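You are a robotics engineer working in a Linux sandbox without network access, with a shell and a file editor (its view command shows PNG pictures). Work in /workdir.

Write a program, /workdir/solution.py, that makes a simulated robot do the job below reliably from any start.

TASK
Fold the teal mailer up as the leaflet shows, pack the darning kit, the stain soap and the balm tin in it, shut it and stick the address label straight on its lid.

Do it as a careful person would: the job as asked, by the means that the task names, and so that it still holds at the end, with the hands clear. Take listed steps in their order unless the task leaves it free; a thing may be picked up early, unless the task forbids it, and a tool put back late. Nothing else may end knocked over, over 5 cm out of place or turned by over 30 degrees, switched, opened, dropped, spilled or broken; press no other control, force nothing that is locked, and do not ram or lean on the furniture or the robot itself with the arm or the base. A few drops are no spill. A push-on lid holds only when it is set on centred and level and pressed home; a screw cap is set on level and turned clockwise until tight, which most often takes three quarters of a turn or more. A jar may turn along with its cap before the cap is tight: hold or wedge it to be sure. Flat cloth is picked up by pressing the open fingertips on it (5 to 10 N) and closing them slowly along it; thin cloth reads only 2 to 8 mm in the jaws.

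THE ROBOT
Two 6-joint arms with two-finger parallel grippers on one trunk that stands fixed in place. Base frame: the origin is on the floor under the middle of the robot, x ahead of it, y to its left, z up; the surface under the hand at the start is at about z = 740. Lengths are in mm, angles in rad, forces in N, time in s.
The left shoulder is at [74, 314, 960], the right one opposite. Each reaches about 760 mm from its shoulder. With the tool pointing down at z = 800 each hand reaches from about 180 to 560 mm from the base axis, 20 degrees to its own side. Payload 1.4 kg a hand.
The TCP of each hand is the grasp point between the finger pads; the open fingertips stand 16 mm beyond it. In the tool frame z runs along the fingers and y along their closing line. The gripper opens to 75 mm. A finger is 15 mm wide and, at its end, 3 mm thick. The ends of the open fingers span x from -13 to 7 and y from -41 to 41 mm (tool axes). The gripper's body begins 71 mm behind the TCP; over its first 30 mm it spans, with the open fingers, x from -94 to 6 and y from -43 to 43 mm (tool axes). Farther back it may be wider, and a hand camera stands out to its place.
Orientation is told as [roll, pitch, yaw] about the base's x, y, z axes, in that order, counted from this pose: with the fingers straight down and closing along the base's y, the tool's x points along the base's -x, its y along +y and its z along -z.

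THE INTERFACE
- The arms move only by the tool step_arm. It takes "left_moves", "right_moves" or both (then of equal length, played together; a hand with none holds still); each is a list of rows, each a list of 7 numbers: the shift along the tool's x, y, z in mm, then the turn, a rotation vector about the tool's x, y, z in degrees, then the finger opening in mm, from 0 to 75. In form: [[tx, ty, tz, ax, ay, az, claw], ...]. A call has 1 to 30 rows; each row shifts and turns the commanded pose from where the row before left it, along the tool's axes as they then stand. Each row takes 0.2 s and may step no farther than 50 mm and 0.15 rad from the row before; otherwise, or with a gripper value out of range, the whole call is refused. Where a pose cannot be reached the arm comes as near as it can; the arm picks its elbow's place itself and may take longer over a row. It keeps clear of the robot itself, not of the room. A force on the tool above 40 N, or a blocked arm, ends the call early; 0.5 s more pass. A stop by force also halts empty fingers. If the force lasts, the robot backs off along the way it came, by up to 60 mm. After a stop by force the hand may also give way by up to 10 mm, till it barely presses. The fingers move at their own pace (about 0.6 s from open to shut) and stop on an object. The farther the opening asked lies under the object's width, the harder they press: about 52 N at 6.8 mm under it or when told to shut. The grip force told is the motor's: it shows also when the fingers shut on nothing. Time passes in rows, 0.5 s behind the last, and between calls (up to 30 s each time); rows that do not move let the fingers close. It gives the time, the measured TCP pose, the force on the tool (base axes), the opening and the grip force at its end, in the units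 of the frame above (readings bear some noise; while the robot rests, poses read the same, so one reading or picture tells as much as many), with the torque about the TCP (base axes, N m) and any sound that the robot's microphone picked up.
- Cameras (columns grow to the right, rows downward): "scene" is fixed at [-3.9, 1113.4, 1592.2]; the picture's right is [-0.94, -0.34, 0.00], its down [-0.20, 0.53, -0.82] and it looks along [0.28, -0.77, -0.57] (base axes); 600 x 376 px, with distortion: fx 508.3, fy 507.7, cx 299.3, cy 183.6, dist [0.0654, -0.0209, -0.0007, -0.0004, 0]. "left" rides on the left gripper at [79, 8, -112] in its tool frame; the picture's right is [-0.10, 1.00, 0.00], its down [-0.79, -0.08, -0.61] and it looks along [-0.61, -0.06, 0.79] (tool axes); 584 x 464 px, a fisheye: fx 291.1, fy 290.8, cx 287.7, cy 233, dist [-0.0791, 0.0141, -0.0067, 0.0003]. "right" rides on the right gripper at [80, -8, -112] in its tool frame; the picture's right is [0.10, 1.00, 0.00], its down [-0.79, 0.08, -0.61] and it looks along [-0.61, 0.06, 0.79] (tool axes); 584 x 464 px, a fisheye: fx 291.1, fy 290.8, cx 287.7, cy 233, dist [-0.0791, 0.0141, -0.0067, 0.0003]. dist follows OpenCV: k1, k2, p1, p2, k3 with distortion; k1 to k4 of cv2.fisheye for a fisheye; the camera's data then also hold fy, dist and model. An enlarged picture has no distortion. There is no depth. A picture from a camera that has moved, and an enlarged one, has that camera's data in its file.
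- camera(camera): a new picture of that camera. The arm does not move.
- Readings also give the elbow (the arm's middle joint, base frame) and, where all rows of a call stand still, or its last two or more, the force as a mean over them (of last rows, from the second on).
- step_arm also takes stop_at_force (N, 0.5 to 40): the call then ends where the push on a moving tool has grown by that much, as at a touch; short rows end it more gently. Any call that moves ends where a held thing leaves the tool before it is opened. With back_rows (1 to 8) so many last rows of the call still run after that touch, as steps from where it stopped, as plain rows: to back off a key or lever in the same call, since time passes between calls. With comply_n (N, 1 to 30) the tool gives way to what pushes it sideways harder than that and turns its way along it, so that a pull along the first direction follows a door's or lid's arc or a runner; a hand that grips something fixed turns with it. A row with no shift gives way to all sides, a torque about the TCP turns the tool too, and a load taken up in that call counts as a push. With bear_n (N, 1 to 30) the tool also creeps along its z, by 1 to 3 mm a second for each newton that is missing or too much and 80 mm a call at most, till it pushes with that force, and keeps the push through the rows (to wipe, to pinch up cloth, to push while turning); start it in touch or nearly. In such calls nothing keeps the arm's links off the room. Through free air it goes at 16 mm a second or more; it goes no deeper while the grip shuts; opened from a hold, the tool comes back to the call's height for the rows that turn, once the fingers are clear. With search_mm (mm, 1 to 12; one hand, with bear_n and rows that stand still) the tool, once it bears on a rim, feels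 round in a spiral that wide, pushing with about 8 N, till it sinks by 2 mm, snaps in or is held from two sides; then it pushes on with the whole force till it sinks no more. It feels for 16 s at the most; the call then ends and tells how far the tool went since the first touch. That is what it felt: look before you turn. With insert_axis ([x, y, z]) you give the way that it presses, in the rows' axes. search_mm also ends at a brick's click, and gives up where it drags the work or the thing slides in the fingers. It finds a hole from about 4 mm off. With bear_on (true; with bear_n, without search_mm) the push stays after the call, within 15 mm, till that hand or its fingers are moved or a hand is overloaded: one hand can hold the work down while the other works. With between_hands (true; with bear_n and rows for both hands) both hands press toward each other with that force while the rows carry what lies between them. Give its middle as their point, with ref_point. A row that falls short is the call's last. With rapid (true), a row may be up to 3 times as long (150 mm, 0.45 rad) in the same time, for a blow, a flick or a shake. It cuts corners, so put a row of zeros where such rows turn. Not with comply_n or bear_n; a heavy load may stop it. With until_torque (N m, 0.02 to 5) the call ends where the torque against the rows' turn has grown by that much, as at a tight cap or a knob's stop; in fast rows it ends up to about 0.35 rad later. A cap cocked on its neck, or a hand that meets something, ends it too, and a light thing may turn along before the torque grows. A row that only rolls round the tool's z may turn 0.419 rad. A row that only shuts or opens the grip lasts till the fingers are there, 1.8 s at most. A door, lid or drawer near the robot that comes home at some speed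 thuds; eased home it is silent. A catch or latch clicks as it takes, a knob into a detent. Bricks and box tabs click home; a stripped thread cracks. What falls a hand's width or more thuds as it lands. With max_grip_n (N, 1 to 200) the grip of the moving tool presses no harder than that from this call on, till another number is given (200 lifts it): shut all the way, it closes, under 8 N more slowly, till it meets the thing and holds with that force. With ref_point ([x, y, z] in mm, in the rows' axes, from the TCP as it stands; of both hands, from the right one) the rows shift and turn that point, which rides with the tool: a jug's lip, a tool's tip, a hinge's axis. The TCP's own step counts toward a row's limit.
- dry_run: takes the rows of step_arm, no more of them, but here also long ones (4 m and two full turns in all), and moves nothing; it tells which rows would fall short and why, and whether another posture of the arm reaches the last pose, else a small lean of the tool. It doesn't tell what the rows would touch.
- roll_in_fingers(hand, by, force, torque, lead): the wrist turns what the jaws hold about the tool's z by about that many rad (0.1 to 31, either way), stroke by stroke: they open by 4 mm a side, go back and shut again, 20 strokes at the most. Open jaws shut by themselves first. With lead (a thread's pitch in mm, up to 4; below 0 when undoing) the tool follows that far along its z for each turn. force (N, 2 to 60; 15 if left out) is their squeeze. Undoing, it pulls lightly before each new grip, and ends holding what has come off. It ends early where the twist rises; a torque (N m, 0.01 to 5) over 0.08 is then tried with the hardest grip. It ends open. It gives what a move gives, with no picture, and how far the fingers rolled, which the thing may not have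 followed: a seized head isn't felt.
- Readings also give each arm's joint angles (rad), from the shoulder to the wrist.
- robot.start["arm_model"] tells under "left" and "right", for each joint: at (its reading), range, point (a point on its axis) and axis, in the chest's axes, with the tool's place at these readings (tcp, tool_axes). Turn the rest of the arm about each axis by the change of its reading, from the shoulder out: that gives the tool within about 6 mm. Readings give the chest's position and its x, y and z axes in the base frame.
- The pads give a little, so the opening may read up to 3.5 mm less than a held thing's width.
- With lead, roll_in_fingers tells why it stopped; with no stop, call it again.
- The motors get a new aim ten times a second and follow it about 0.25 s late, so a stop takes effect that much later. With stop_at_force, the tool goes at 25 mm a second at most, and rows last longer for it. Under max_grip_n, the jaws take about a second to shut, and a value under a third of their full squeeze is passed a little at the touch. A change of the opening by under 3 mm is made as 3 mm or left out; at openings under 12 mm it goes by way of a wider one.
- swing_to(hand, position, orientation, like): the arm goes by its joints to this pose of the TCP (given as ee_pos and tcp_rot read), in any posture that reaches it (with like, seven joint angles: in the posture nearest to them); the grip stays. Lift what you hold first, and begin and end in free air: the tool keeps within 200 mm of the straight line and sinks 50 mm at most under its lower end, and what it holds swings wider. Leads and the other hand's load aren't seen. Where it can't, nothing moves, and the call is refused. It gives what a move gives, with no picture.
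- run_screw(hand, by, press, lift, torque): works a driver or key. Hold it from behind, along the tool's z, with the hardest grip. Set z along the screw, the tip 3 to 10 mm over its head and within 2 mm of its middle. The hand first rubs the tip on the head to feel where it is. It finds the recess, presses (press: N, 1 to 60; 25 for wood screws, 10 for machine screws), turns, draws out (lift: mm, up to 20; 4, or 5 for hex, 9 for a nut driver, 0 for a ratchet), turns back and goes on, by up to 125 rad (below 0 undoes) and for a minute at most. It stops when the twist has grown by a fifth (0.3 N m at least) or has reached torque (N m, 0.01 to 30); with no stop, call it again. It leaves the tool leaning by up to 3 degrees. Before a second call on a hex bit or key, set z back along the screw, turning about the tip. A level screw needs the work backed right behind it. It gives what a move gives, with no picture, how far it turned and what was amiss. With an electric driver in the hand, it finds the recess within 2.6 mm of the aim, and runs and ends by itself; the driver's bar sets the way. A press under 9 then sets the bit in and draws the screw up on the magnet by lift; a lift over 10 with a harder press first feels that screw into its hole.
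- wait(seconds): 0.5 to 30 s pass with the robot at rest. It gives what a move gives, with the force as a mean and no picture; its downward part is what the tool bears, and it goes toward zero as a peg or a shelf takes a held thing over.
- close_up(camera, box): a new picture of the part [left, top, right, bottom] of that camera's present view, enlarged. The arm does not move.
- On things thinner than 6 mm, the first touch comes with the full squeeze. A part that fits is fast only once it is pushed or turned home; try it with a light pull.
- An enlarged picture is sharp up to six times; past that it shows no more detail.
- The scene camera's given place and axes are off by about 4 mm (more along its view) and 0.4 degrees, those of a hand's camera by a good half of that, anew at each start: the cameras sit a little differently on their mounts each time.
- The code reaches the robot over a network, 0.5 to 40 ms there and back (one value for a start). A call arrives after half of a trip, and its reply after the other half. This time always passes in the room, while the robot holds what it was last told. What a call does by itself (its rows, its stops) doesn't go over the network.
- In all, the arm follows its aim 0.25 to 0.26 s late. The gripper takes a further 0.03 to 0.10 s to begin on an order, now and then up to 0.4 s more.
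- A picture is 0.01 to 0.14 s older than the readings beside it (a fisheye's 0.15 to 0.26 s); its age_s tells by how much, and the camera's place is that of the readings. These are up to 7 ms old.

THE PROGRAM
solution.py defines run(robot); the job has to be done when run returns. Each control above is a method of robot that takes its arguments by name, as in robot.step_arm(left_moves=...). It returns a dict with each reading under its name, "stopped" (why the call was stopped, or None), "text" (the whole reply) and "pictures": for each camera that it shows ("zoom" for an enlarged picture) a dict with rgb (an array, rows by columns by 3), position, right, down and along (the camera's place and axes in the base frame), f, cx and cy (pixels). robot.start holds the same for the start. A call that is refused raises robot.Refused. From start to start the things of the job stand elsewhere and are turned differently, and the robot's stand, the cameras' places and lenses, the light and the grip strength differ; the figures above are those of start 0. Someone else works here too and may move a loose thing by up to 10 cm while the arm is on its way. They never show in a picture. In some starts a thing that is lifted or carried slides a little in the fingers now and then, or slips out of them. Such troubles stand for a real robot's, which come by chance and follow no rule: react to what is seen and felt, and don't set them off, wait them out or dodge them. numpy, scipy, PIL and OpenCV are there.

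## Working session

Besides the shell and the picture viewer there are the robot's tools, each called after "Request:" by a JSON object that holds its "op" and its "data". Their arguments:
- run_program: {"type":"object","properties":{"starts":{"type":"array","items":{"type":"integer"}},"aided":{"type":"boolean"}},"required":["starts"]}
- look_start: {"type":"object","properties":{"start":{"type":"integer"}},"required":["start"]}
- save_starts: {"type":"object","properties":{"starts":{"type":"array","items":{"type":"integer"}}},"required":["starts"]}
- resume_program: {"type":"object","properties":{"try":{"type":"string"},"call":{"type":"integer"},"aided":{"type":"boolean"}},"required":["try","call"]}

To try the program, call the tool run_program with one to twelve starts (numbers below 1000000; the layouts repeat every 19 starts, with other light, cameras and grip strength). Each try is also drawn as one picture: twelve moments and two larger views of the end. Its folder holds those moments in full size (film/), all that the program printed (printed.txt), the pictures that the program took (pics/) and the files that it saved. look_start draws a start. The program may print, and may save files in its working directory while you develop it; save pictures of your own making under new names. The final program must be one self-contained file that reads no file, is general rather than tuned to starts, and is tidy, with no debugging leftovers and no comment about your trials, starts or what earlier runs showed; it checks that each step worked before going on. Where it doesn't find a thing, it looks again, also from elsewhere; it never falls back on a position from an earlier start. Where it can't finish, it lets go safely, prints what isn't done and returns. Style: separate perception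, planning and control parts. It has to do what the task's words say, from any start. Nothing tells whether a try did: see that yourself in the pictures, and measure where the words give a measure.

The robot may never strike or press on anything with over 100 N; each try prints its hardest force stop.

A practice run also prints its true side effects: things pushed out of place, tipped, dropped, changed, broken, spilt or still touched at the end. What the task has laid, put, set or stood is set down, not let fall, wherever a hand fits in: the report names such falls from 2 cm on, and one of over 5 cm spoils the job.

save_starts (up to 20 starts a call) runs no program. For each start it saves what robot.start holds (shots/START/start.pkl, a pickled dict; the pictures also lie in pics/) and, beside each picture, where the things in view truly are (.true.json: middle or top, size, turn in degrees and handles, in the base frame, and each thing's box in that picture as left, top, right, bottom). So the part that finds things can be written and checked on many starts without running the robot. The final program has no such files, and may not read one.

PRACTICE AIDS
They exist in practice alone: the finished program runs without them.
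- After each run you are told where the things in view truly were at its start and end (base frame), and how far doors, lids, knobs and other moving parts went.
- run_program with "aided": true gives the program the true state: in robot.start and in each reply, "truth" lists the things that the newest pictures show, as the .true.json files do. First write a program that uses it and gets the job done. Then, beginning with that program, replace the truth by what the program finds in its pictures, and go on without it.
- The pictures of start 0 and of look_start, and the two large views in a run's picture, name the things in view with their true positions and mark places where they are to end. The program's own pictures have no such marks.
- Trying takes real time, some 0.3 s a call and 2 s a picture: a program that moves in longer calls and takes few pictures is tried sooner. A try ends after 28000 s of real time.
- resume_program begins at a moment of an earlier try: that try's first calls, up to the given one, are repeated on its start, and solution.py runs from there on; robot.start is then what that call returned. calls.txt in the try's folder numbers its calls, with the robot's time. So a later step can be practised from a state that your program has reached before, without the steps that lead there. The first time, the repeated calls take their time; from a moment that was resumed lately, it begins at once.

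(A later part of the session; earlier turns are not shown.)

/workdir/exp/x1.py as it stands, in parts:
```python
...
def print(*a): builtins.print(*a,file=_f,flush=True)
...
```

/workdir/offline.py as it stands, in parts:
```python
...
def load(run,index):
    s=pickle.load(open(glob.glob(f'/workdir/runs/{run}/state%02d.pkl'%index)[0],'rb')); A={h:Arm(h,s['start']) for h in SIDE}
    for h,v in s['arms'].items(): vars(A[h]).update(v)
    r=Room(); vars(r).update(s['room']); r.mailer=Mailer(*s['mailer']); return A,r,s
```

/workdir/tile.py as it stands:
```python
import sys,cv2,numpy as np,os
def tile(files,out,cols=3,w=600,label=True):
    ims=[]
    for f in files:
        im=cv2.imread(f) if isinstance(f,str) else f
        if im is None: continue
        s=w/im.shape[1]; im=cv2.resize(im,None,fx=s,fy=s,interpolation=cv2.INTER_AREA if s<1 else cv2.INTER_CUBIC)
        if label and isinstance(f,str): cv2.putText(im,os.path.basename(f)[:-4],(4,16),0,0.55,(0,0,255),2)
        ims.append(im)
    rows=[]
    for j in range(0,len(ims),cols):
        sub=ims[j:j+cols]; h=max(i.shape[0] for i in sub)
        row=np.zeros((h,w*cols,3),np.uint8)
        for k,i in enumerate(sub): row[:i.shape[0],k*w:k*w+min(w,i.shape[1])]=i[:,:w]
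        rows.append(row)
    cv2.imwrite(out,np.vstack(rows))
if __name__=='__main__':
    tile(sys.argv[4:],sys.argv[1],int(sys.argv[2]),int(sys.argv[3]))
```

View /tmp/t148.png

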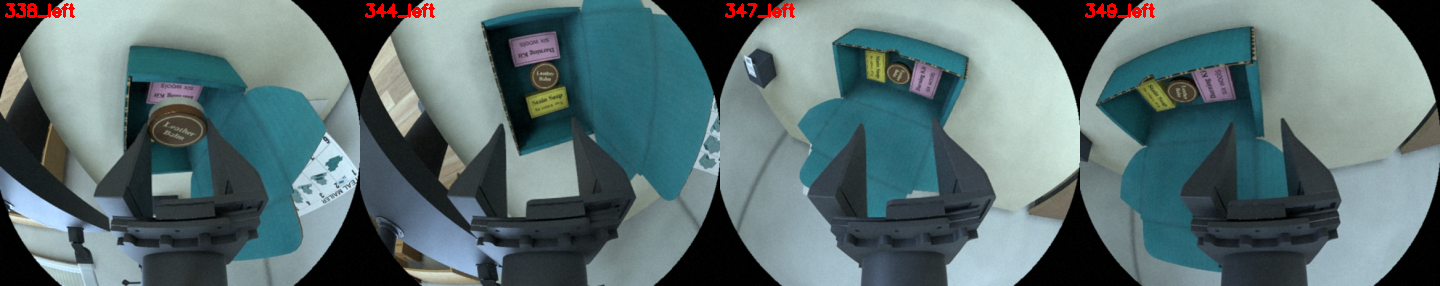

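Request:
{"op": "run_program", "data": {"starts": [150,151,152,153,154,160]}}

```text
start 150: the program ran to its end; ended at 980 s after 457 calls; force stops 0; side effects: none; picture: runs/157_start150/film.png
truly, at the start (base frame, mm): teal mailer middle [261.0, 33.0, 741.0], turned -65.0 degrees; darning kit middle [353.0, 478.0, 748.0], turned -140.0 degrees; teal mailer inside top [265.0, 34.0, 743.0], turned -65.0 degrees; stain soap middle [351.0, 321.0, 748.0], turned 84.0 degrees; balm tin middle [426.0, 351.0, 748.0], turned -6.0 degrees; address label middle [428.0, -316.0, 815.0], turned -58.0 degrees; teal mailer right outer wall middle [321.0, -91.0, 741.0], turned to 0.0 degrees (shut 90.0, open 0.0); teal mailer front wall middle [173.0, -9.0, 741.0], turned to 0.0 degrees (shut 90.0, open 0.0); teal mailer right front ear middle [230.0, -125.0, 741.0], turned to -0.0 degrees (shut 90.0, open 0.0); teal mailer right wall top middle [337.0, -125.0, 741.0], turned to 0.0 degrees (shut 90.0, open 0.0); teal mailer back wall middle [350.0, 75.0, 741.0], turned to -0.0 degrees (shut 90.0, open 0.0); teal mailer right back ear middle [404.0, -42.0, 741.0], turned to 0.0 degrees (shut 90.0, open 0.0); teal mailer right inner wall middle [353.0, -158.0, 741.0], turned to 0.0 degrees (shut 90.0, open 0.0); teal mailer left outer wall middle [202.0, 157.0, 741.0], turned to 0.0 degrees (shut 90.0, open 0.0); teal mailer right lid wing middle [488.0, 11.0, 741.0], turned to 0.0 degrees (shut 90.0, open 0.0); teal mailer lid middle [437.0, 116.0, 741.0], turned to -0.0 degrees (shut 90.0, open 0.0)
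truly, at the end (base frame, mm): teal mailer middle [395.0, 112.0, 741.0], turned -86.0 degrees; darning kit middle [392.0, 162.0, 751.0], turned -177.0 degrees; teal mailer inside top [399.0, 113.0, 743.0], turned -86.0 degrees; stain soap middle [396.0, 59.0, 751.0], turned 6.0 degrees; balm tin middle [402.0, 111.0, 751.0], turned -78.0 degrees; address label middle [396.0, 100.0, 809.0], turned -88.0 degrees; teal mailer left wall top middle [387.0, 212.0, 809.0], turned to 90.4 degrees (shut 90.0, open 0.0); label feeder middle [460.0, -295.0, 777.0], turned -58.0 degrees; teal mailer left outer wall middle [387.0, 216.0, 776.0], turned to 89.6 degrees (shut 90.0, open 0.0); teal mailer left inner wall middle [388.0, 208.0, 776.0], turned to 89.0 degrees (shut 90.0, open 0.0); teal mailer left lid wing middle [389.0, 199.0, 782.0], turned to 102.1 degrees (shut 90.0, open 0.0); teal mailer left back ear middle [422.0, 215.0, 774.0], turned to 89.6 degrees (shut 90.0, open 0.0); teal mailer lid middle [395.0, 112.0, 807.0], turned to 91.1 degrees (shut 90.0, open 0.0); teal mailer front wall middle [330.0, 108.0, 775.0], turned to 89.4 degrees (shut 90.0, open 0.0); teal mailer tuck flap middle [333.0, 108.0, 774.0], turned to 88.5 degrees (shut 90.0, open 0.0); teal mailer back wall middle [458.0, 117.0, 776.0], turned to 91.0 degrees (shut 90.0, open 0.0)
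truly, parts that move: teal mailer right outer wall turns from 90 (shut) to 0 (open) degrees: 0 at the start, -0.8 to 90.4 on the way, 89.6 at the end; teal mailer front wall turns from 90 (shut) to 0 (open) degrees: 0 at the start, 0 to 89.5 on the way, 89.4 at the end; teal mailer right front ear turns from 90 (shut) to 0 (open) degrees: -0 at the start, -2.8 to 153 on the way, 89.6 at the end; teal mailer right wall top turns from 90 (shut) to 0 (open) degrees: 0 at the start, 0 to 97.8 on the way, 91.6 at the end; teal mailer back wall turns from 90 (shut) to 0 (open) degrees: -0 at the start, -0 to 161.9 on the way, 91 at the end; teal mailer right back ear turns from 90 (shut) to 0 (open) degrees: 0 at the start, -77.2 to 160.1 on the way, 89.8 at the end; teal mailer right inner wall turns from 90 (shut) to 0 (open) degrees: 0 at the start, 0 to 102.5 on the way, 87.8 at the end; teal mailer left outer wall turns from 90 (shut) to 0 (open) degrees: 0 at the start, -0.2 to 90.4 on the way, 89.6 at the end
The mailer is folded, packed, shut and labelled.

start 151: the program ran to its end; ended at 955 s after 453 calls; force stops 0; side effects: none; picture: runs/157_start151/film.png
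truly, at the start (base frame, mm): teal mailer middle [269.0, 0.0, 741.0], turned -105.0 degrees; darning kit middle [356.0, 402.0, 748.0], turned 150.0 degrees; teal mailer inside top [273.0, -1.0, 743.0], turned -105.0 degrees; stain soap middle [291.0, 297.0, 748.0], turned 157.0 degrees; balm tin middle [416.0, 283.0, 748.0], turned 138.0 degrees; address label middle [296.0, -418.0, 815.0], turned -76.0 degrees; teal mailer left inner wall middle [324.0, 205.0, 741.0], turned to 0.0 degrees (shut 90.0, open 0.0); teal mailer left wall top middle [315.0, 169.0, 741.0], turned to 0.0 degrees (shut 90.0, open 0.0); teal mailer right outer wall middle [233.0, -132.0, 741.0], turned to 0.0 degrees (shut 90.0, open 0.0); teal mailer left outer wall middle [305.0, 133.0, 741.0], turned to 0.0 degrees (shut 90.0, open 0.0); teal mailer back wall middle [364.0, -25.0, 741.0], turned to -0.0 degrees (shut 90.0, open 0.0); teal mailer right back ear middle [328.0, -149.0, 741.0], turned to 0.0 degrees (shut 90.0, open 0.0); teal mailer right wall top middle [223.0, -168.0, 741.0], turned to 0.0 degrees (shut 90.0, open 0.0); teal mailer front wall middle [175.0, 26.0, 741.0], turned to 0.0 degrees (shut 90.0, open 0.0); teal mailer right front ear middle [142.0, -98.0, 741.0], turned to -0.0 degrees (shut 90.0, open 0.0); teal mailer left front ear middle [209.0, 150.0, 741.0], turned to -0.0 degrees (shut 90.0, open 0.0)
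truly, at the end (base frame, mm): teal mailer middle [397.0, 38.0, 741.0], turned -92.0 degrees; teal mailer inside top [401.0, 38.0, 743.0], turned -92.0 degrees; stain soap middle [388.0, -6.0, 751.0], turned 178.0 degrees; balm tin middle [397.0, 40.0, 751.0], turned 60.0 degrees; address label middle [395.0, 35.0, 809.0], turned -90.0 degrees; label feeder middle [333.0, -409.0, 777.0], turned -76.0 degrees; teal mailer left wall top middle [401.0, 138.0, 809.0], turned to 91.3 degrees (shut 90.0, open 0.0); teal mailer left front ear middle [365.0, 139.0, 775.0], turned to 89.6 degrees (shut 90.0, open 0.0); teal mailer left outer wall middle [401.0, 141.0, 776.0], turned to 89.6 degrees (shut 90.0, open 0.0); teal mailer left inner wall middle [401.0, 134.0, 776.0], turned to 88.1 degrees (shut 90.0, open 0.0); teal mailer left lid wing middle [401.0, 124.0, 782.0], turned to 102.4 degrees (shut 90.0, open 0.0); teal mailer left back ear middle [436.0, 137.0, 774.0], turned to 89.6 degrees (shut 90.0, open 0.0); teal mailer right wall top middle [394.0, -62.0, 810.0], turned to 89.8 degrees (shut 90.0, open 0.0); teal mailer right front ear middle [358.0, -61.0, 775.0], turned to 89.6 degrees (shut 90.0, open 0.0); teal mailer right outer wall middle [393.0, -66.0, 776.0], turned to 89.6 degrees (shut 90.0, open 0.0); teal mailer front wall middle [333.0, 40.0, 775.0], turned to 89.4 degrees (shut 90.0, open 0.0)
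truly, parts that move: teal mailer left inner wall turns from 90 (shut) to 0 (open) degrees: 0 at the start, 0 to 110.5 on the way, 88.1 at the end; teal mailer left wall top turns from 90 (shut) to 0 (open) degrees: 0 at the start, 0 to 98.5 on the way, 91.3 at the end; teal mailer right outer wall turns from 90 (shut) to 0 (open) degrees: 0 at the start, -1.4 to 90.4 on the way, 89.6 at the end; teal mailer left outer wall turns from 90 (shut) to 0 (open) degrees: 0 at the start, -0.2 to 90.4 on the way, 89.6 at the end; teal mailer back wall turns from 90 (shut) to 0 (open) degrees: -0 at the start, -0 to 161.9 on the way, 90.6 at the end; teal mailer right back ear turns from 90 (shut) to 0 (open) degrees: 0 at the start, -77.4 to 166.5 on the way, 89.9 at the end; teal mailer right wall top turns from 90 (shut) to 0 (open) degrees: 0 at the start, 0 to 97.8 on the way, 89.8 at the end; teal mailer front wall turns from 90 (shut) to 0 (open) degrees: 0 at the start, 0 to 89.6 on the way, 89.4 at the end
The mailer is folded, packed, shut and labelled.

start 152: the program ran to its end; ended at 895 s after 413 calls; force stops 0; side effects: none; picture: runs/157_start152/film.png
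truly, at the start (base frame, mm): teal mailer middle [302.0, 48.0, 741.0], turned -87.0 degrees; darning kit middle [521.0, 262.0, 748.0], turned 8.0 degrees; teal mailer inside top [306.0, 48.0, 743.0], turned -87.0 degrees; stain soap middle [571.0, 349.0, 748.0], turned -33.0 degrees; balm tin middle [439.0, 378.0, 748.0], turned -126.0 degrees; address label middle [393.0, -392.0, 815.0], turned -81.0 degrees; teal mailer left inner wall middle [292.0, 259.0, 741.0], turned to 0.0 degrees (shut 90.0, open 0.0); teal mailer right outer wall middle [308.0, -89.0, 741.0], turned to 0.0 degrees (shut 90.0, open 0.0); teal mailer left wall top middle [293.0, 223.0, 741.0], turned to 0.0 degrees (shut 90.0, open 0.0); teal mailer right front ear middle [211.0, -85.0, 741.0], turned to -0.0 degrees (shut 90.0, open 0.0); teal mailer front wall middle [204.0, 43.0, 741.0], turned to 0.0 degrees (shut 90.0, open 0.0); teal mailer left back ear middle [392.0, 181.0, 741.0], turned to 0.0 degrees (shut 90.0, open 0.0); teal mailer left outer wall middle [295.0, 185.0, 741.0], turned to 0.0 degrees (shut 90.0, open 0.0); teal mailer right wall top middle [310.0, -127.0, 741.0], turned to 0.0 degrees (shut 90.0, open 0.0); teal mailer right inner wall middle [311.0, -163.0, 741.0], turned to 0.0 degrees (shut 90.0, open 0.0); teal mailer right back ear middle [404.0, -76.0, 741.0], turned to 0.0 degrees (shut 90.0, open 0.0)
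truly, at the end (base frame, mm): teal mailer middle [396.0, 27.0, 741.0], turned -94.0 degrees; darning kit middle [398.0, 76.0, 751.0], turned -4.0 degrees; stain soap middle [396.0, -22.0, 751.0], turned 1.0 degrees; balm tin middle [403.0, 25.0, 751.0], turned 162.0 degrees; address label middle [398.0, 25.0, 809.0], turned -94.0 degrees; label feeder middle [430.0, -386.0, 777.0], turned -81.0 degrees; teal mailer left wall top middle [403.0, 127.0, 810.0], turned to 89.8 degrees (shut 90.0, open 0.0); teal mailer left front ear middle [367.0, 130.0, 775.0], turned to 89.6 degrees (shut 90.0, open 0.0); teal mailer left outer wall middle [403.0, 131.0, 776.0], turned to 89.6 degrees (shut 90.0, open 0.0); teal mailer left inner wall middle [403.0, 124.0, 776.0], turned to 89.6 degrees (shut 90.0, open 0.0); teal mailer left lid wing middle [402.0, 114.0, 782.0], turned to 102.5 degrees (shut 90.0, open 0.0); teal mailer right wall top middle [389.0, -73.0, 809.0], turned to 92.2 degrees (shut 90.0, open 0.0); teal mailer right front ear middle [353.0, -70.0, 775.0], turned to 89.6 degrees (shut 90.0, open 0.0); teal mailer right outer wall middle [388.0, -76.0, 776.0], turned to 89.6 degrees (shut 90.0, open 0.0); teal mailer right inner wall middle [389.0, -69.0, 776.0], turned to 87.2 degrees (shut 90.0, open 0.0); teal mailer right lid wing middle [390.0, -59.0, 782.0], turned to 103.2 degrees (shut 90.0, open 0.0)
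truly, parts that move: teal mailer left inner wall turns from 90 (shut) to 0 (open) degrees: 0 at the start, 0 to 110.4 on the way, 89.6 at the end; teal mailer right outer wall turns from 90 (shut) to 0 (open) degrees: 0 at the start, -0.7 to 90.4 on the way, 89.6 at the end; teal mailer left wall top turns from 90 (shut) to 0 (open) degrees: 0 at the start, 0 to 97.8 on the way, 89.8 at the end; teal mailer right front ear turns from 90 (shut) to 0 (open) degrees: -0 at the start, -0 to 152.9 on the way, 89.6 at the end; teal mailer front wall turns from 90 (shut) to 0 (open) degrees: 0 at the start, 0 to 89.7 on the way, 89.4 at the end; teal mailer left back ear turns from 90 (shut) to 0 (open) degrees: 0 at the start, -77.3 to 164.7 on the way, 89.6 at the end; teal mailer left outer wall turns from 90 (shut) to 0 (open) degrees: 0 at the start, -0.2 to 90.4 on the way, 89.6 at the end; teal mailer right wall top turns from 90 (shut) to 0 (open) degrees: 0 at the start, 0 to 97.9 on the way, 92.2 at the end
The mailer is folded, packed, shut and labelled.

start 153: the program ran to its end; ended at 899 s after 416 calls; force stops 0; side effects: none; picture: runs/157_start153/film.png
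truly, at the start (base frame, mm): teal mailer middle [378.0, 95.0, 741.0], turned -81.0 degrees; darning kit middle [455.0, 364.0, 748.0], turned -66.0 degrees; teal mailer inside top [382.0, 96.0, 743.0], turned -81.0 degrees; stain soap middle [536.0, 467.0, 748.0], turned 139.0 degrees; balm tin middle [682.0, 312.0, 748.0], turned -135.0 degrees; address label middle [549.0, -341.0, 815.0], turned -128.0 degrees; teal mailer right front ear middle [303.0, -47.0, 741.0], turned to -0.0 degrees (shut 90.0, open 0.0); teal mailer front wall middle [282.0, 80.0, 741.0], turned to 0.0 degrees (shut 90.0, open 0.0); teal mailer right outer wall middle [400.0, -40.0, 741.0], turned to 0.0 degrees (shut 90.0, open 0.0); teal mailer right wall top middle [405.0, -77.0, 741.0], turned to 0.0 degrees (shut 90.0, open 0.0); teal mailer right inner wall middle [411.0, -114.0, 741.0], turned to 0.0 degrees (shut 90.0, open 0.0); teal mailer right back ear middle [494.0, -17.0, 741.0], turned to 0.0 degrees (shut 90.0, open 0.0); teal mailer left front ear middle [263.0, 208.0, 741.0], turned to -0.0 degrees (shut 90.0, open 0.0); teal mailer back wall middle [475.0, 111.0, 741.0], turned to -0.0 degrees (shut 90.0, open 0.0); teal mailer left outer wall middle [357.0, 231.0, 741.0], turned to 0.0 degrees (shut 90.0, open 0.0); teal mailer left inner wall middle [345.0, 305.0, 741.0], turned to 0.0 degrees (shut 90.0, open 0.0)
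truly, at the end (base frame, mm): teal mailer middle [389.0, 34.0, 741.0], turned -90.0 degrees; darning kit middle [391.0, 86.0, 751.0], turned -2.0 degrees; stain soap middle [390.0, -15.0, 751.0], turned -179.0 degrees; balm tin middle [392.0, 35.0, 751.0], turned 148.0 degrees; address label middle [389.0, 34.0, 809.0], turned -90.0 degrees; teal mailer left wall top middle [389.0, 134.0, 809.0], turned to 90.9 degrees (shut 90.0, open 0.0); teal mailer left front ear middle [354.0, 134.0, 775.0], turned to 89.6 degrees (shut 90.0, open 0.0); teal mailer left outer wall middle [389.0, 137.0, 776.0], turned to 89.6 degrees (shut 90.0, open 0.0); teal mailer left inner wall middle [389.0, 130.0, 776.0], turned to 88.5 degrees (shut 90.0, open 0.0); teal mailer left lid wing middle [390.0, 120.0, 782.0], turned to 102.3 degrees (shut 90.0, open 0.0); label feeder middle [579.0, -364.0, 777.0], turned -128.0 degrees; teal mailer left back ear middle [424.0, 134.0, 774.0], turned to 89.6 degrees (shut 90.0, open 0.0); teal mailer right wall top middle [388.0, -66.0, 809.0], turned to 90.5 degrees (shut 90.0, open 0.0); teal mailer right front ear middle [352.0, -66.0, 775.0], turned to 89.6 degrees (shut 90.0, open 0.0); teal mailer right outer wall middle [388.0, -70.0, 776.0], turned to 89.6 degrees (shut 90.0, open 0.0); teal mailer right inner wall middle [388.0, -63.0, 776.0], turned to 88.9 degrees (shut 90.0, open 0.0)
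truly, parts that move: teal mailer right front ear turns from 90 (shut) to 0 (open) degrees: -0 at the start, -0 to 153 on the way, 89.6 at the end; teal mailer front wall turns from 90 (shut) to 0 (open) degrees: 0 at the start, 0 to 89.5 on the way, 89.4 at the end; teal mailer right outer wall turns from 90 (shut) to 0 (open) degrees: 0 at the start, -1 to 90.3 on the way, 89.6 at the end; teal mailer right wall top turns from 90 (shut) to 0 (open) degrees: 0 at the start, 0 to 98 on the way, 90.5 at the end; teal mailer right inner wall turns from 90 (shut) to 0 (open) degrees: 0 at the start, 0 to 105.8 on the way, 88.9 at the end; teal mailer right back ear turns from 90 (shut) to 0 (open) degrees: 0 at the start, -76.1 to 166.7 on the way, 89.6 at the end; teal mailer left front ear turns from 90 (shut) to 0 (open) degrees: -0 at the start, -0 to 152.7 on the way, 89.6 at the end; teal mailer back wall turns from 90 (shut) to 0 (open) degrees: -0 at the start, -0 to 161.5 on the way, 91 at the end
The mailer is folded, packed, shut and labelled.

start 154: the program ran to its end; ended at 889 s after 419 calls; force stops 0; side effects: none; picture: runs/157_start154/film.png
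truly, at the start (base frame, mm): teal mailer middle [359.0, -86.0, 741.0], turned -110.0 degrees; darning kit middle [420.0, 381.0, 748.0], turned 124.0 degrees; teal mailer inside top [363.0, -87.0, 743.0], turned -110.0 degrees; stain soap middle [612.0, 243.0, 748.0], turned 100.0 degrees; balm tin middle [288.0, 271.0, 748.0], turned 31.0 degrees; address label middle [436.0, -468.0, 815.0], turned -112.0 degrees; teal mailer right outer wall middle [311.0, -215.0, 741.0], turned to 0.0 degrees (shut 90.0, open 0.0); teal mailer right front ear middle [224.0, -173.0, 741.0], turned to -0.0 degrees (shut 90.0, open 0.0); teal mailer front wall middle [268.0, -52.0, 741.0], turned to 0.0 degrees (shut 90.0, open 0.0); teal mailer left front ear middle [314.0, 69.0, 741.0], turned to -0.0 degrees (shut 90.0, open 0.0); teal mailer right wall top middle [298.0, -250.0, 741.0], turned to 0.0 degrees (shut 90.0, open 0.0); teal mailer right back ear middle [405.0, -240.0, 741.0], turned to 0.0 degrees (shut 90.0, open 0.0); teal mailer right inner wall middle [285.0, -284.0, 741.0], turned to 0.0 degrees (shut 90.0, open 0.0); teal mailer back wall middle [451.0, -120.0, 741.0], turned to -0.0 degrees (shut 90.0, open 0.0); teal mailer left inner wall middle [433.0, 112.0, 741.0], turned to 0.0 degrees (shut 90.0, open 0.0); teal mailer left wall top middle [420.0, 78.0, 741.0], turned to 0.0 degrees (shut 90.0, open 0.0)
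truly, at the end (base frame, mm): teal mailer middle [389.0, 26.0, 741.0], turned -93.0 degrees; teal mailer inside top [393.0, 26.0, 743.0], turned -93.0 degrees; stain soap middle [385.0, -17.0, 751.0], turned 176.0 degrees; address label middle [389.0, 26.0, 809.0], turned -93.0 degrees; label feeder middle [471.0, -482.0, 777.0], turned -112.0 degrees; teal mailer left wall top middle [394.0, 126.0, 809.0], turned to 91.1 degrees (shut 90.0, open 0.0); teal mailer left front ear middle [358.0, 128.0, 775.0], turned to 89.6 degrees (shut 90.0, open 0.0); teal mailer left outer wall middle [394.0, 129.0, 776.0], turned to 89.6 degrees (shut 90.0, open 0.0); teal mailer left inner wall middle [393.0, 122.0, 776.0], turned to 88.3 degrees (shut 90.0, open 0.0); teal mailer left lid wing middle [394.0, 112.0, 782.0], turned to 102.5 degrees (shut 90.0, open 0.0); teal mailer left back ear middle [428.0, 124.0, 774.0], turned to 89.6 degrees (shut 90.0, open 0.0); teal mailer right wall top middle [384.0, -74.0, 809.0], turned to 91.2 degrees (shut 90.0, open 0.0); teal mailer right front ear middle [348.0, -72.0, 775.0], turned to 89.6 degrees (shut 90.0, open 0.0); teal mailer right outer wall middle [384.0, -78.0, 776.0], turned to 89.6 degrees (shut 90.0, open 0.0); teal mailer right inner wall middle [384.0, -70.0, 776.0], turned to 88.2 degrees (shut 90.0, open 0.0); teal mailer right lid wing middle [385.0, -60.0, 782.0], turned to 103.2 degrees (shut 90.0, open 0.0)
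truly, parts that move: teal mailer right outer wall turns from 90 (shut) to 0 (open) degrees: 0 at the start, -1.2 to 90 on the way, 89.6 at the end; teal mailer right front ear turns from 90 (shut) to 0 (open) degrees: -0 at the start, -0 to 151.2 on the way, 89.6 at the end; teal mailer front wall turns from 90 (shut) to 0 (open) degrees: 0 at the start, 0 to 89.5 on the way, 89.4 at the end; teal mailer left front ear turns from 90 (shut) to 0 (open) degrees: -0 at the start, -0 to 155.5 on the way, 89.6 at the end; teal mailer right wall top turns from 90 (shut) to 0 (open) degrees: 0 at the start, 0 to 93.6 on the way, 91.2 at the end; teal mailer right back ear turns from 90 (shut) to 0 (open) degrees: 0 at the start, -76.9 to 162 on the way, 89.6 at the end; teal mailer right inner wall turns from 90 (shut) to 0 (open) degrees: 0 at the start, 0 to 108 on the way, 88.2 at the end; teal mailer back wall turns from 90 (shut) to 0 (open) degrees: -0 at the start, -0 to 161.8 on the way, 90.8 at the end
The mailer is folded, packed, shut and labelled.

start 160: the program ran to its end; ended at 967 s after 456 calls; force stops 0; side effects: none; picture: runs/157_start160/film.png
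truly, at the start (base frame, mm): teal mailer middle [375.0, 11.0, 741.0], turned -107.0 degrees; darning kit middle [364.0, 318.0, 748.0], turned -55.0 degrees; teal mailer inside top [379.0, 10.0, 743.0], turned -107.0 degrees; stain soap middle [547.0, 312.0, 748.0], turned -142.0 degrees; balm tin middle [652.0, 316.0, 748.0], turned 17.0 degrees; address label middle [439.0, -367.0, 815.0], turned -68.0 degrees; teal mailer right outer wall middle [334.0, -121.0, 741.0], turned to 0.0 degrees (shut 90.0, open 0.0); teal mailer left front ear middle [320.0, 162.0, 741.0], turned to -0.0 degrees (shut 90.0, open 0.0); teal mailer right wall top middle [324.0, -157.0, 741.0], turned to 0.0 degrees (shut 90.0, open 0.0); teal mailer right front ear middle [245.0, -84.0, 741.0], turned to -0.0 degrees (shut 90.0, open 0.0); teal mailer right inner wall middle [313.0, -192.0, 741.0], turned to 0.0 degrees (shut 90.0, open 0.0); teal mailer left wall top middle [426.0, 178.0, 741.0], turned to 0.0 degrees (shut 90.0, open 0.0); teal mailer left inner wall middle [437.0, 213.0, 741.0], turned to 0.0 degrees (shut 90.0, open 0.0); teal mailer left outer wall middle [415.0, 142.0, 741.0], turned to 0.0 degrees (shut 90.0, open 0.0); teal mailer right back ear middle [429.0, -141.0, 741.0], turned to 0.0 degrees (shut 90.0, open 0.0); teal mailer front wall middle [281.0, 39.0, 741.0], turned to 0.0 degrees (shut 90.0, open 0.0)
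truly, at the end (base frame, mm): teal mailer middle [402.0, 25.0, 741.0], turned -93.0 degrees; stain soap middle [401.0, -25.0, 751.0], turned -179.0 degrees; balm tin middle [403.0, 24.0, 751.0], turned -59.0 degrees; address label middle [398.0, 22.0, 809.0], turned -96.0 degrees; label feeder middle [474.0, -353.0, 777.0], turned -68.0 degrees; teal mailer left wall top middle [407.0, 125.0, 809.0], turned to 92.6 degrees (shut 90.0, open 0.0); teal mailer left outer wall middle [408.0, 128.0, 776.0], turned to 89.6 degrees (shut 90.0, open 0.0); teal mailer left inner wall middle [407.0, 121.0, 776.0], turned to 86.8 degrees (shut 90.0, open 0.0); teal mailer left lid wing middle [407.0, 111.0, 782.0], turned to 102.5 degrees (shut 90.0, open 0.0); teal mailer left back ear middle [442.0, 123.0, 774.0], turned to 89.6 degrees (shut 90.0, open 0.0); teal mailer right wall top middle [396.0, -75.0, 809.0], turned to 91.6 degrees (shut 90.0, open 0.0); teal mailer right outer wall middle [396.0, -79.0, 776.0], turned to 89.6 degrees (shut 90.0, open 0.0); teal mailer right inner wall middle [396.0, -71.0, 776.0], turned to 87.8 degrees (shut 90.0, open 0.0); teal mailer right lid wing middle [398.0, -61.0, 782.0], turned to 103.2 degrees (shut 90.0, open 0.0); teal mailer right back ear middle [431.0, -77.0, 774.0], turned to 89.6 degrees (shut 90.0, open 0.0); teal mailer front wall middle [338.0, 28.0, 775.0], turned to 89.4 degrees (shut 90.0, open 0.0)
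truly, parts that move: teal mailer right outer wall turns from 90 (shut) to 0 (open) degrees: 0 at the start, -5.1 to 90.4 on the way, 89.6 at the end; teal mailer left front ear turns from 90 (shut) to 0 (open) degrees: -0 at the start, -0 to 153.8 on the way, 89.6 at the end; teal mailer right wall top turns from 90 (shut) to 0 (open) degrees: 0 at the start, 0 to 98.1 on the way, 91.6 at the end; teal mailer right front ear turns from 90 (shut) to 0 (open) degrees: -0 at the start, -0 to 150.4 on the way, 89.6 at the end; teal mailer right inner wall turns from 90 (shut) to 0 (open) degrees: 0 at the start, 0 to 106.7 on the way, 87.8 at the end; teal mailer left wall top turns from 90 (shut) to 0 (open) degrees: 0 at the start, 0 to 97.9 on the way, 92.6 at the end; teal mailer left inner wall turns from 90 (shut) to 0 (open) degrees: 0 at the start, 0 to 109.4 on the way, 86.8 at the end; teal mailer left outer wall turns from 90 (shut) to 0 (open) degrees: 0 at the start, -0.2 to 90.4 on the way, 89.6 at the end
The mailer is folded, packed, shut and labelled.
```

```bash
cd /workdir && python3 check.py 157 && cp /tmp/check.png /tmp/check157.png; cmp solution.py final_v7.py && cmp solution.py runs/157_start160/solution.py && echo "solution.py is the tried file"; head -9 solution.py; grep -n "#" solution.py | head -40; grep -n "print(" solution.py; grep -niE "\b(trial|run [0-9]|start [0-9]|debug|todo)\b" solution.py
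```

```text
solution.py is the tried file
"""Folds the teal mailer up, packs the three items in it, shuts it and sticks the address label on its lid.

Perception fits models of the mailer, the items and the label to their outlines in the pictures; views of the flat
blank also tell how the arms and cameras truly stand. Planning lays out the hands' ways in the mailer's own frame and
picks, for each stage, a place for the mailer that leaves both arms room. Control plays those ways, checks each step by
picture, grip or sound, and repeats it where it has not worked.

Lengths are in mm; joint angles are in rad and all other angles in degrees.
"""
20:# ----------------------------------------------------------------------------------------------------------------------
21:# GEOMETRY AND MODELS
22:# ----------------------------------------------------------------------------------------------------------------------
298:# ----------------------------------------------------------------------------------------------------------------------
299:# PERCEPTION
300:# ----------------------------------------------------------------------------------------------------------------------
875:# ----------------------------------------------------------------------------------------------------------------------
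876:# PLANNING
877:# ----------------------------------------------------------------------------------------------------------------------
1090:# Ways are laid out in the mailer's frame for a hand that works on its left side; placed() mirrors them for the right.
1371:# In the order of packing: where the item is set down in the box, and the hand's leans that fit in there.
1700:# ----------------------------------------------------------------------------------------------------------------------
1701:# CONTROL
1702:# ----------------------------------------------------------------------------------------------------------------------
2831:                print(f'While letting go: {trouble}.')
2843:        print(f'Stopped: {trouble}. Not done: {", ".join(to_do)}.')
2846:        print('The mailer is folded, packed, shut and labelled.')
```

View /tmp/check157.png

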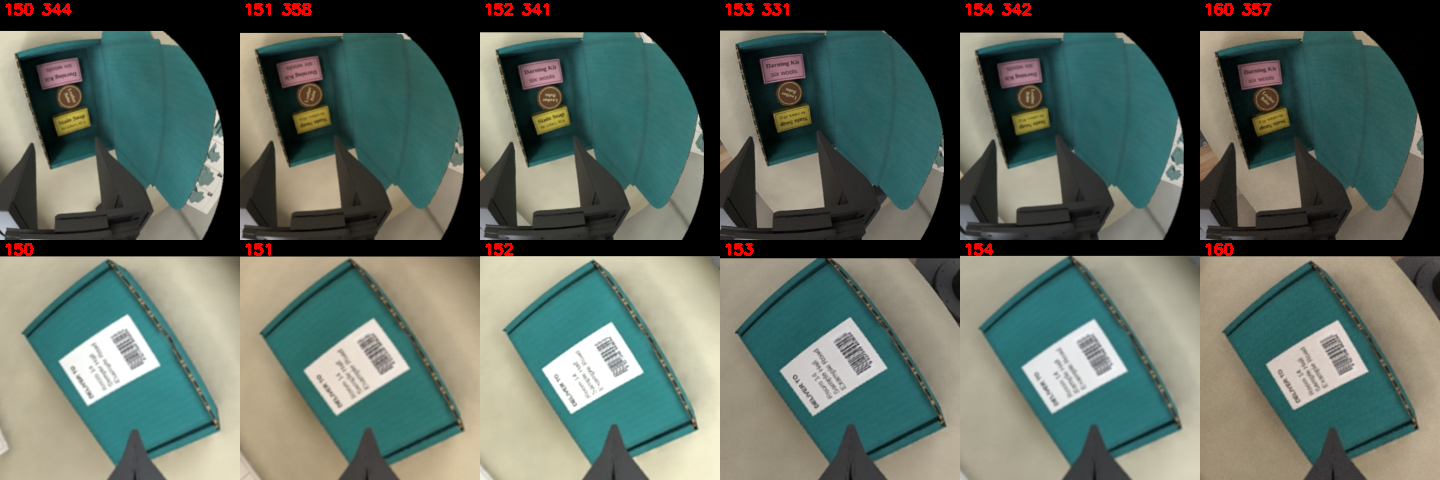

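View /workdir/runs/157_start150/film.png

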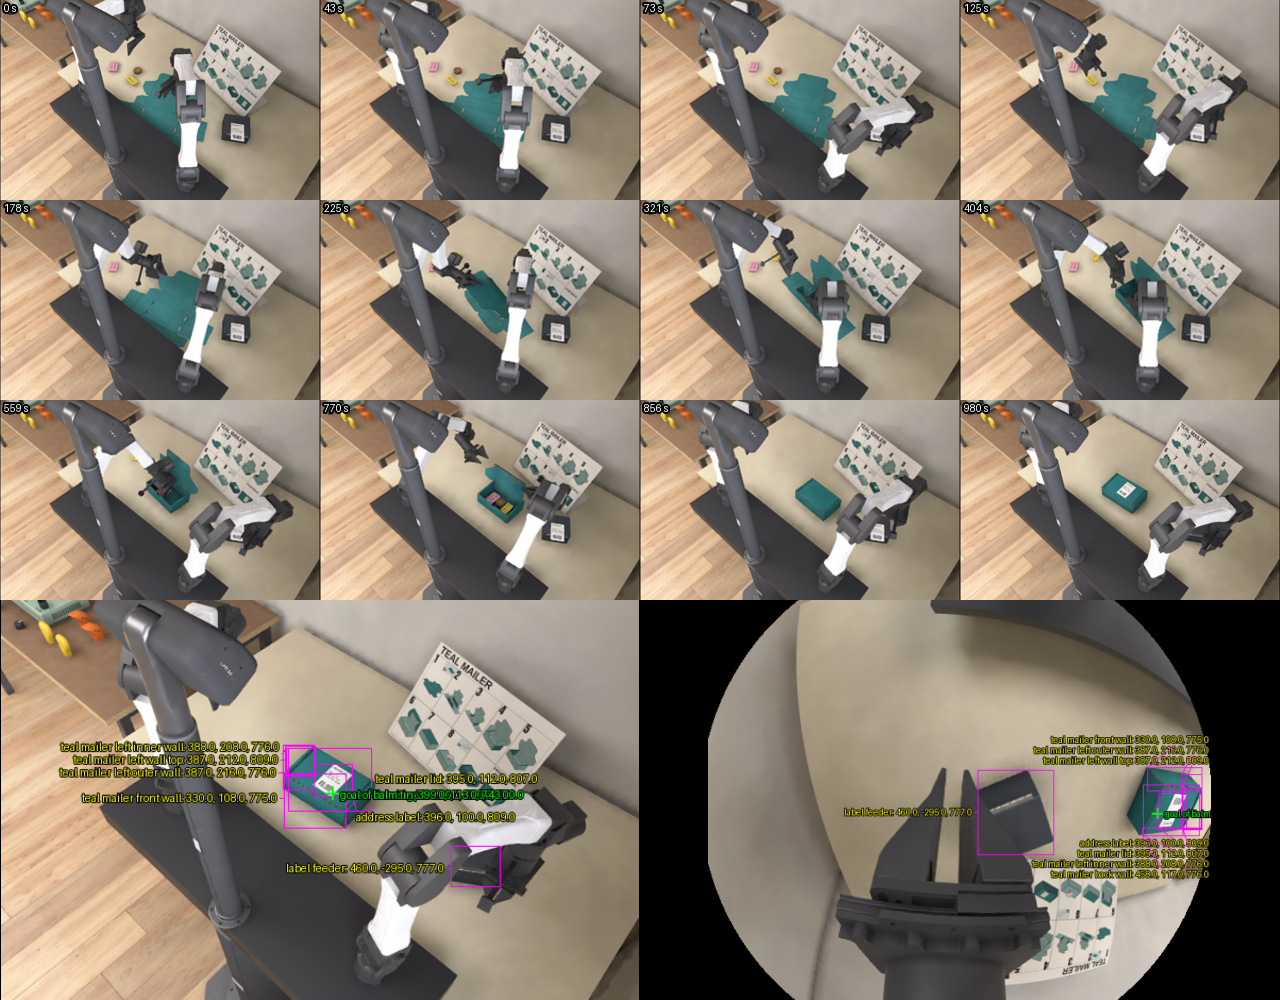

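```bash
cd /workdir && f=$(ls runs/157_start150/pics/*.png | tail -10); python3 tile.py /tmp/t150.png 5 300 $f; for p in $f; do python3 -c "
import json,sys,numpy as np
j=json.load(open('${p%.png}.json')); print('$(basename $p)', np.round(j['position']), np.round(j['along'],2))"; done; awk '$2>=835' runs/157_start150/calls.txt | awk '{printf "%s:%s:%s ", $1,$2,substr($4,1,4)}'
```

```text
445_right.png [ 272. -429.  956.] [ 0.6   0.44 -0.67]
447_right.png [ 292. -391. 1036.] [ 0.74  0.05 -0.67]
449_right.png [ 272. -430.  956.] [ 0.6   0.43 -0.67]
455_left.png [ 363.  101. 1144.] [ 0.25  0.16 -0.95]
457_left.png [ 350.  132. 1034.] [ 0.41 -0.03 -0.91]
459_left.png [282. 255. 988.] [ 0.7  -0.52 -0.49]
464_left.png [ 373.  140. 1076.] [ 0.08  0.28 -0.96]
468_left.png [ 318.  122. 1123.] [ 0.42  0.3  -0.86]
472_left.png [ 390.  142. 1083.] [ 0.05  0.27 -0.96]
508_left.png [ 292.  110. 1043.] [ 0.47  0.35 -0.81]
378:835.0:step 379:836.7:step 380:838.5:step 381:849.0:wait 382:850.7:step 383:853.9:step 384:855.7:step 385:855.8:came 386:859.7:step 387:859.7:came 388:861.8:step 389:861.8:came 390:864.3:step 391:864.3:came 392:866.4:step 393:866.5:came 394:868.9:step 395:868.9:came 396:871.0:step 397:871.1:came 398:873.5:step 399:873.5:came 400:875.9:step 401:878.7:step 402:881.2:step 403:884.6:step 404:887.9:step 405:887.9:came 406:890.4:step 407:890.4:came 408:894.7:step 409:894.7:came 410:899.9:step 411:901.5:step 412:905.1:step 413:905.1:came 414:909.3:step 415:910.8:step 416:913.7:step 417:913.7:came 418:916.4:step 419:917.8:step 420:921.2:step 421:921.2:came 422:922.9:step 423:923.6:step 424:927.0:step 425:929.7:step 426:930.9:step 427:933.2:step 428:934.7:step 429:938.9:step 430:942.0:step 431:943.6:step 432:944.5:step 433:946.1:step 434:947.4:step 435:949.0:step 436:949.9:step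 437:951.4:step 438:952.9:step 439:954.4:step 440:955.4:step 441:956.9:step 442:958.2:step 443:959.8:step 444:960.7:step 445:962.2:step 446:963.6:step 447:965.1:step 448:966.1:step 449:967.6:step 450:969.0:step 451:970.5:step 452:971.4:step 453:973.0:step 454:974.4:step 455:977.0:step 456:977.1:came 457:979.5:step 
```

View /tmp/t150.png

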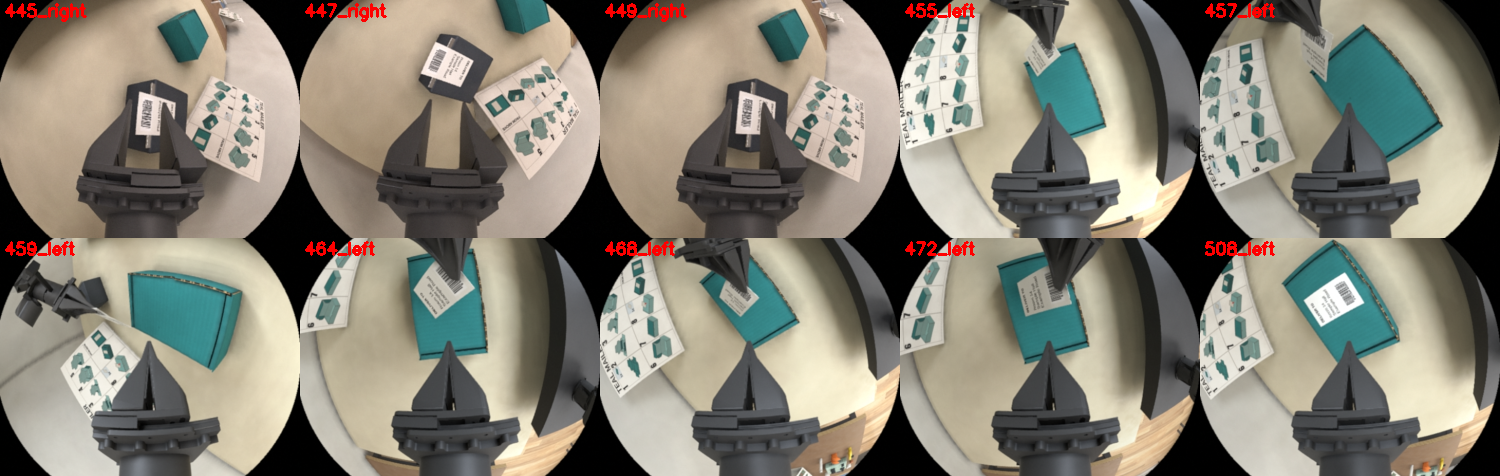

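```bash
cd /workdir && python3 build.py dev && cat src/things.py
```

```text
2925 lines
import cv2
import numpy as np
from scipy.optimize import least_squares
from geom import *
from camera import *
from mailer import *
from outline import *

ITEMS = {'darning kit': (75, 48, 17), 'balm tin': (50, 50, 17), 'stain soap': (70, 40, 17)}
LABEL = (90, 60, 0)
FEEDER = (118, 120, 75)
FEEDER_BEHIND_LABEL = 38.0


def colour_mask(view, table, name):
    red, blue, bright = view.hues(table)
    return {'darning kit': (red > 0.13) & (blue > 0.09) & (bright > 0.4),
            'stain soap': (blue < -0.33) & (red < 0.2) & (bright > 0.4),
            'balm tin': (red > 0.13) & (blue < -0.05) & (blue > -3.2 * red) & (bright < 0.72),
            'label': (np.abs(red + 0.04) < 0.12) & (blue > 0.06) & (bright > 0.52),
            'feeder': (bright < 0.65) & (blue > 0.11) & (view.teal < TEAL),
            'table': (np.abs(red) < 0.06) & (np.abs(blue) < 0.09) & (bright > 0.45)}[name]


class TopView:
    """The working area seen from above, as a grid; rows run along x and columns along y."""
    CELL = 4.0
    X, Y = np.arange(40, 960, CELL), np.arange(-800, 800, CELL)

    def __init__(self, views, masks, z=0.0):
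        """Each cell gets the mean of the masks, which run from -1 to 1, over the views that see it."""
        P = np.stack([*np.meshgrid(self.X, self.Y, indexing='ij'), np.full((len(self.X), len(self.Y)), TABLE + z)], -1)
        total, seen = np.zeros(P.shape[:2], np.float32), np.zeros(P.shape[:2], np.float32)
        for view, mask in zip(views, masks):
            uv = view.project(P)
            sees = view.sees(uv) & (unit(P - view.pose[:3, 3])[..., 2] < -0.35)
            total, seen = total + sees * sample(np.float32(mask), uv), seen + sees
        self.map, self.seen = np.float32(total / np.maximum(seen, 1)), seen > 0

    def match(self, shapes, yaw, band):
        """For each cell, how well polygons with weights, and a band of the opposite round them, fit there: up to 1."""
        r = int((max(np.linalg.norm(outline, axis=1).max() for outline, _ in shapes) + band) / self.CELL) + 2
        template = np.zeros((2 * r + 1, 2 * r + 1), np.float32)
        for outline, weight in shapes:
            corners = np.asarray(outline)[:, :2] @ rot(EZ, yaw)[:2, :2].T / self.CELL + r
            cv2.fillPoly(template, [np.int32(corners[:, ::-1] * 8)], weight, shift=3)
        ring = (cv2.distanceTransform(np.uint8(template == 0), cv2.DIST_L2, 3) < band / self.CELL) & (template == 0)
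        inner, outer = template > 0, (template < 0) | ring
        padded = cv2.copyMakeBorder(self.map, r, r, r, r, cv2.BORDER_CONSTANT, value=0)
        return cv2.matchTemplate(padded, np.float32(inner / inner.sum() - outer / outer.sum()) / 2, cv2.TM_CCORR)


def best_place(scores, yaws):
    """The pose on the table with the highest score, and that score; scores(yaw) gives a top view's grid of them."""
    on_table = np.uint8(np.outer((TopView.X > 150) & (TopView.X < 820), np.ones_like(TopView.Y)))
    peaks = [(cv2.minMaxLoc(scores(yaw), on_table), yaw) for yaw in yaws]
    (_, score, _, (column, row)), yaw = max(peaks, key=lambda peak: peak[0][1])
    return lying(TopView.X[row], TopView.Y[column], yaw), score


def colour_map(views, name, z):
    return TopView(views, [2.0 * colour_mask(v, v.table, name) - 1 for v in views], z)


def rectangle(size, x=0.0):
    return np.array([(x + a * size[0] / 2, b * size[1] / 2, 0) for a, b in ((1, 1), (-1, 1), (-1, -1), (1, -1))])


def corners_of(name):
    """The corners of an item's solid shape, or of the label, about the middle of its underside."""
    size = ITEMS.get(name, LABEL)
    rim = [rot(EZ, a) @ EX * size[0] / 2 for a in range(0, 360, 10)] if name == 'balm tin' else rectangle(size)
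    return np.vstack([rim, np.array(rim) + (0, 0, size[2])])


def rough_blank(views):
    top = TopView(views, [np.where(v.teal > TEAL, 1, np.where(v.red > 90, -1, 0)) for v in views])
    shapes = [(outline + (-90, 0, 0), 1) for _, _, _, outline in PANELS.values()]
    T, score = best_place(lambda yaw: top.match(shapes, yaw, 30), range(-180, 180, 4))
    return T @ pose((-90, 0, 0)) if score > 0.45 else None


def table_colour(view, blank):
    """The colour of the bare table round the blank."""
    ring = [(90 + x, y, 0) for x in range(-160, 200, 20) for y in (-275, -260, 260, 275)]
    ring += [(x, s * y, 0) for x in range(140, 320, 15) for y in (170, 190, 210, 230) for s in (1, -1)]
    uv = view.project(apply(blank, ring))
    colours = sample(view.rgb.astype(np.float32), uv)[view.sees(uv)]
    return np.median(colours, 0) if len(colours) > 10 else None


def rough_item(views, name):
    top, shape = colour_map(views, name, 12), corners_of(name)
    T, score = best_place(lambda yaw: top.match([(shape[:len(shape) // 2], 1)], yaw, 16), range(0, 180, 15))
    return T if score > 0.4 else None


def rough_label(views):
    """Where a white label lies on a dark feeder."""
    dark, white = (colour_map(views, name, FEEDER[2]) for name in ('feeder', 'label'))
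    feeder, label = [(rectangle(FEEDER, FEEDER_BEHIND_LABEL), 1), (rectangle(LABEL), -1)], [(rectangle(LABEL), 1)]
    T, score = best_place(lambda yaw: dark.match(feeder, yaw, 16).clip(0) * white.match(label, yaw, 16).clip(0),
                          range(-180, 180, 6))
    return shifted(T, (0, 0, FEEDER[2])) if score > 0.1 else None


def rough_place(views, name):
    return rough_label(views) if name == 'label' else rough_item(views, name)


def solid_parts(mask, scale, least):
    """A mask with its holes filled, and without spurs whose half width is under least (mm); scale is in pixels a mm."""
    def disc(radius):
        return cv2.getStructuringElement(cv2.MORPH_ELLIPSE, (max(1, round(radius * scale)) * 2 + 1,) * 2)
    mask = cv2.morphologyEx(mask, cv2.MORPH_CLOSE, disc(3.5))
    cv2.drawContours(mask, cv2.findContours(mask, cv2.RETR_EXTERNAL, cv2.CHAIN_APPROX_NONE)[0], -1, 1, cv2.FILLED)
    return mask & cv2.dilate(cv2.erode(mask, disc(least)), disc(1.5 * least))


def rims(mask):
    """The convex rims of a mask's patches."""
    contours = cv2.findContours(mask, cv2.RETR_EXTERNAL, cv2.CHAIN_APPROX_NONE)[0]
    hulls = [cv2.convexHull(contour)[:, 0].astype(float) for contour in contours]
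    return [hull + 0.4 * unit(hull - hull.mean(0)) for hull in hulls if len(hull) > 2]


def area(points):
    return cv2.contourArea(cv2.convexHull(np.float32(points)))


def blob_near(view, name, T, reach, partly):
    """The rim of the patch of a thing's colour that lies nearest to T, among those wholly, or partly, in view."""
    mask = np.uint8(colour_mask(view, view.table, name))
    centre, scale = view.project(T[:3, 3]), view.scale(T[:3, 3])
    if name == 'label':
        grey = view.rgb.mean(-1)
        middle = mask & cv2.circle(np.zeros_like(mask), np.int32(centre).tolist(), int(60 * scale), 1, -1)
        mask &= grey > 0.72 * np.percentile(grey[middle > 0] if middle.any() else grey, 80)
    expected = area(view.project(apply(T, corners_of(name))))
    found = [rim for rim in rims(solid_parts(mask, scale, 4 if name == 'label' else 1.5))
             if 0.45 < area(rim) / expected < 2.0 and np.linalg.norm(rim.mean(0) - centre) < reach * scale
             and (partly or view.sees(rim).all())]
    return min(found, key=lambda rim: np.linalg.norm(rim.mean(0) - centre), default=None)


def fit_shape(patches, corners, T, spread, yaws=(0,)):
    """The pose near T at which a shape covers its patches (view, rim) best, and the misfit (mm).

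    spread tells how far the shifts and turns along T's axes are likely to be off.
    """
    ways = np.array([(cosd(a), sind(a)) for a in range(0, 360, 10)])
    free, spread = np.array(spread) > 0, np.array(spread, float)

    def placed(x):
        change = np.zeros(6)
        change[free] = x
        return T @ pose(change[:3], exp_rot(np.radians(change[3:])))

    def errors(x):
        P = apply(placed(x), corners)
        return np.concatenate([((view.project(P) @ ways.T).max(0) - (rim @ ways.T).max(0)) / view.scale(P.mean(0))
                               for view, rim in patches] + [1.5 * x / spread[free]])

    best = min((least_squares(errors, np.r_[np.zeros(5), yaw][free], loss='soft_l1') for yaw in yaws),
               key=lambda solved: solved.cost)
    return placed(best.x), float(np.sqrt(np.mean(best.fun ** 2)))


def fit_solid(views, name, T, reach=130.0, partly=False):
    """The level pose near T of an item or of the label on its feeder, and the misfit (mm); None if unseen."""
    patches = [(v, rim) for v in views for rim in [blob_near(v, name, T, reach, partly)] if rim is not None]
    if not patches:
        return None, np.inf
    yaws = (0,) if name in ('label', 'balm tin') else (0, 60, -60)
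    return fit_shape(patches, corners_of(name), T, (1000, 1000, 0, 0, 0, 1000), yaws)


def hanging_label(bite):
    """The corners of the label as it droops from the jaws, about the fingertips."""
    middle = np.cumsum([(-bite, 0, 0)] + [LABEL[0] / 3 * vec(cosd(a), 0, -sind(a)) for a in (0, 8, 12)], 0)
    return np.vstack([middle + (0, s * LABEL[1] / 2, 0) for s in (1, -1)])


def fit_on_lid(view, lid, corners, T, spread):
    """Like fit_shape, for the label as it shows against the shut lid; None if there is none."""
    edge = rectangle((124, 198))
    outline = view.project(apply(lid, np.linspace(edge, np.roll(edge, -1, 0), 5, axis=1).reshape(-1, 3)))
    inside = cv2.fillPoly(np.zeros(view.red.shape, np.uint8), [np.int32(outline)], 1) > 0
    dark, light = np.percentile(view.red[inside], (30, 96)) if inside.any() else (0, 0)
    mask = np.uint8(inside & (view.red > (dark + light) / 2) & (view.teal < TEAL))
    rim = max(rims(solid_parts(mask, view.scale(T[:3, 3]), 4)), key=area, default=None)
    if light < 1.5 * dark + 10 or rim is None or area(rim) < 0.3 * area(view.project(apply(T, corners))):
        return None, np.inf
    return fit_shape([(view, rim)], corners, T, spread)


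def bare_table(views):
    """A top view's map of where there is nothing but the table or the blank on it."""
    top = TopView(views, [2.0 * (colour_mask(v, v.table, 'table') | (v.teal > TEAL)) - 1 for v in views])
    return cv2.morphologyEx(np.uint8((top.map > 0) & top.seen), cv2.MORPH_CLOSE, np.ones((7, 7), np.uint8))


def is_bare(table, points):
    cells = np.int32(np.round((points[:, :2] - (TopView.X[0], TopView.Y[0])) / TopView.CELL))
    return ((cells >= 0) & (cells < table.shape)).all() and table[cells[:, 0], cells[:, 1]].all()


def leaflet_foot(table, blank):
    """How far ahead the table is bare behind the blank, where the leaflet stands."""
    X, end = TopView.X, apply(blank, [(316, 67, 0), (316, -67, 0)])
    ahead = X > end[:, 0].max() + 10
    taken = table[ahead][:, np.abs(TopView.Y - end[:, 1].mean()) < 150] == 0
    return np.percentile(np.where(taken.any(0), X[ahead][taken.argmax(0)], X[-1]), 35)
```

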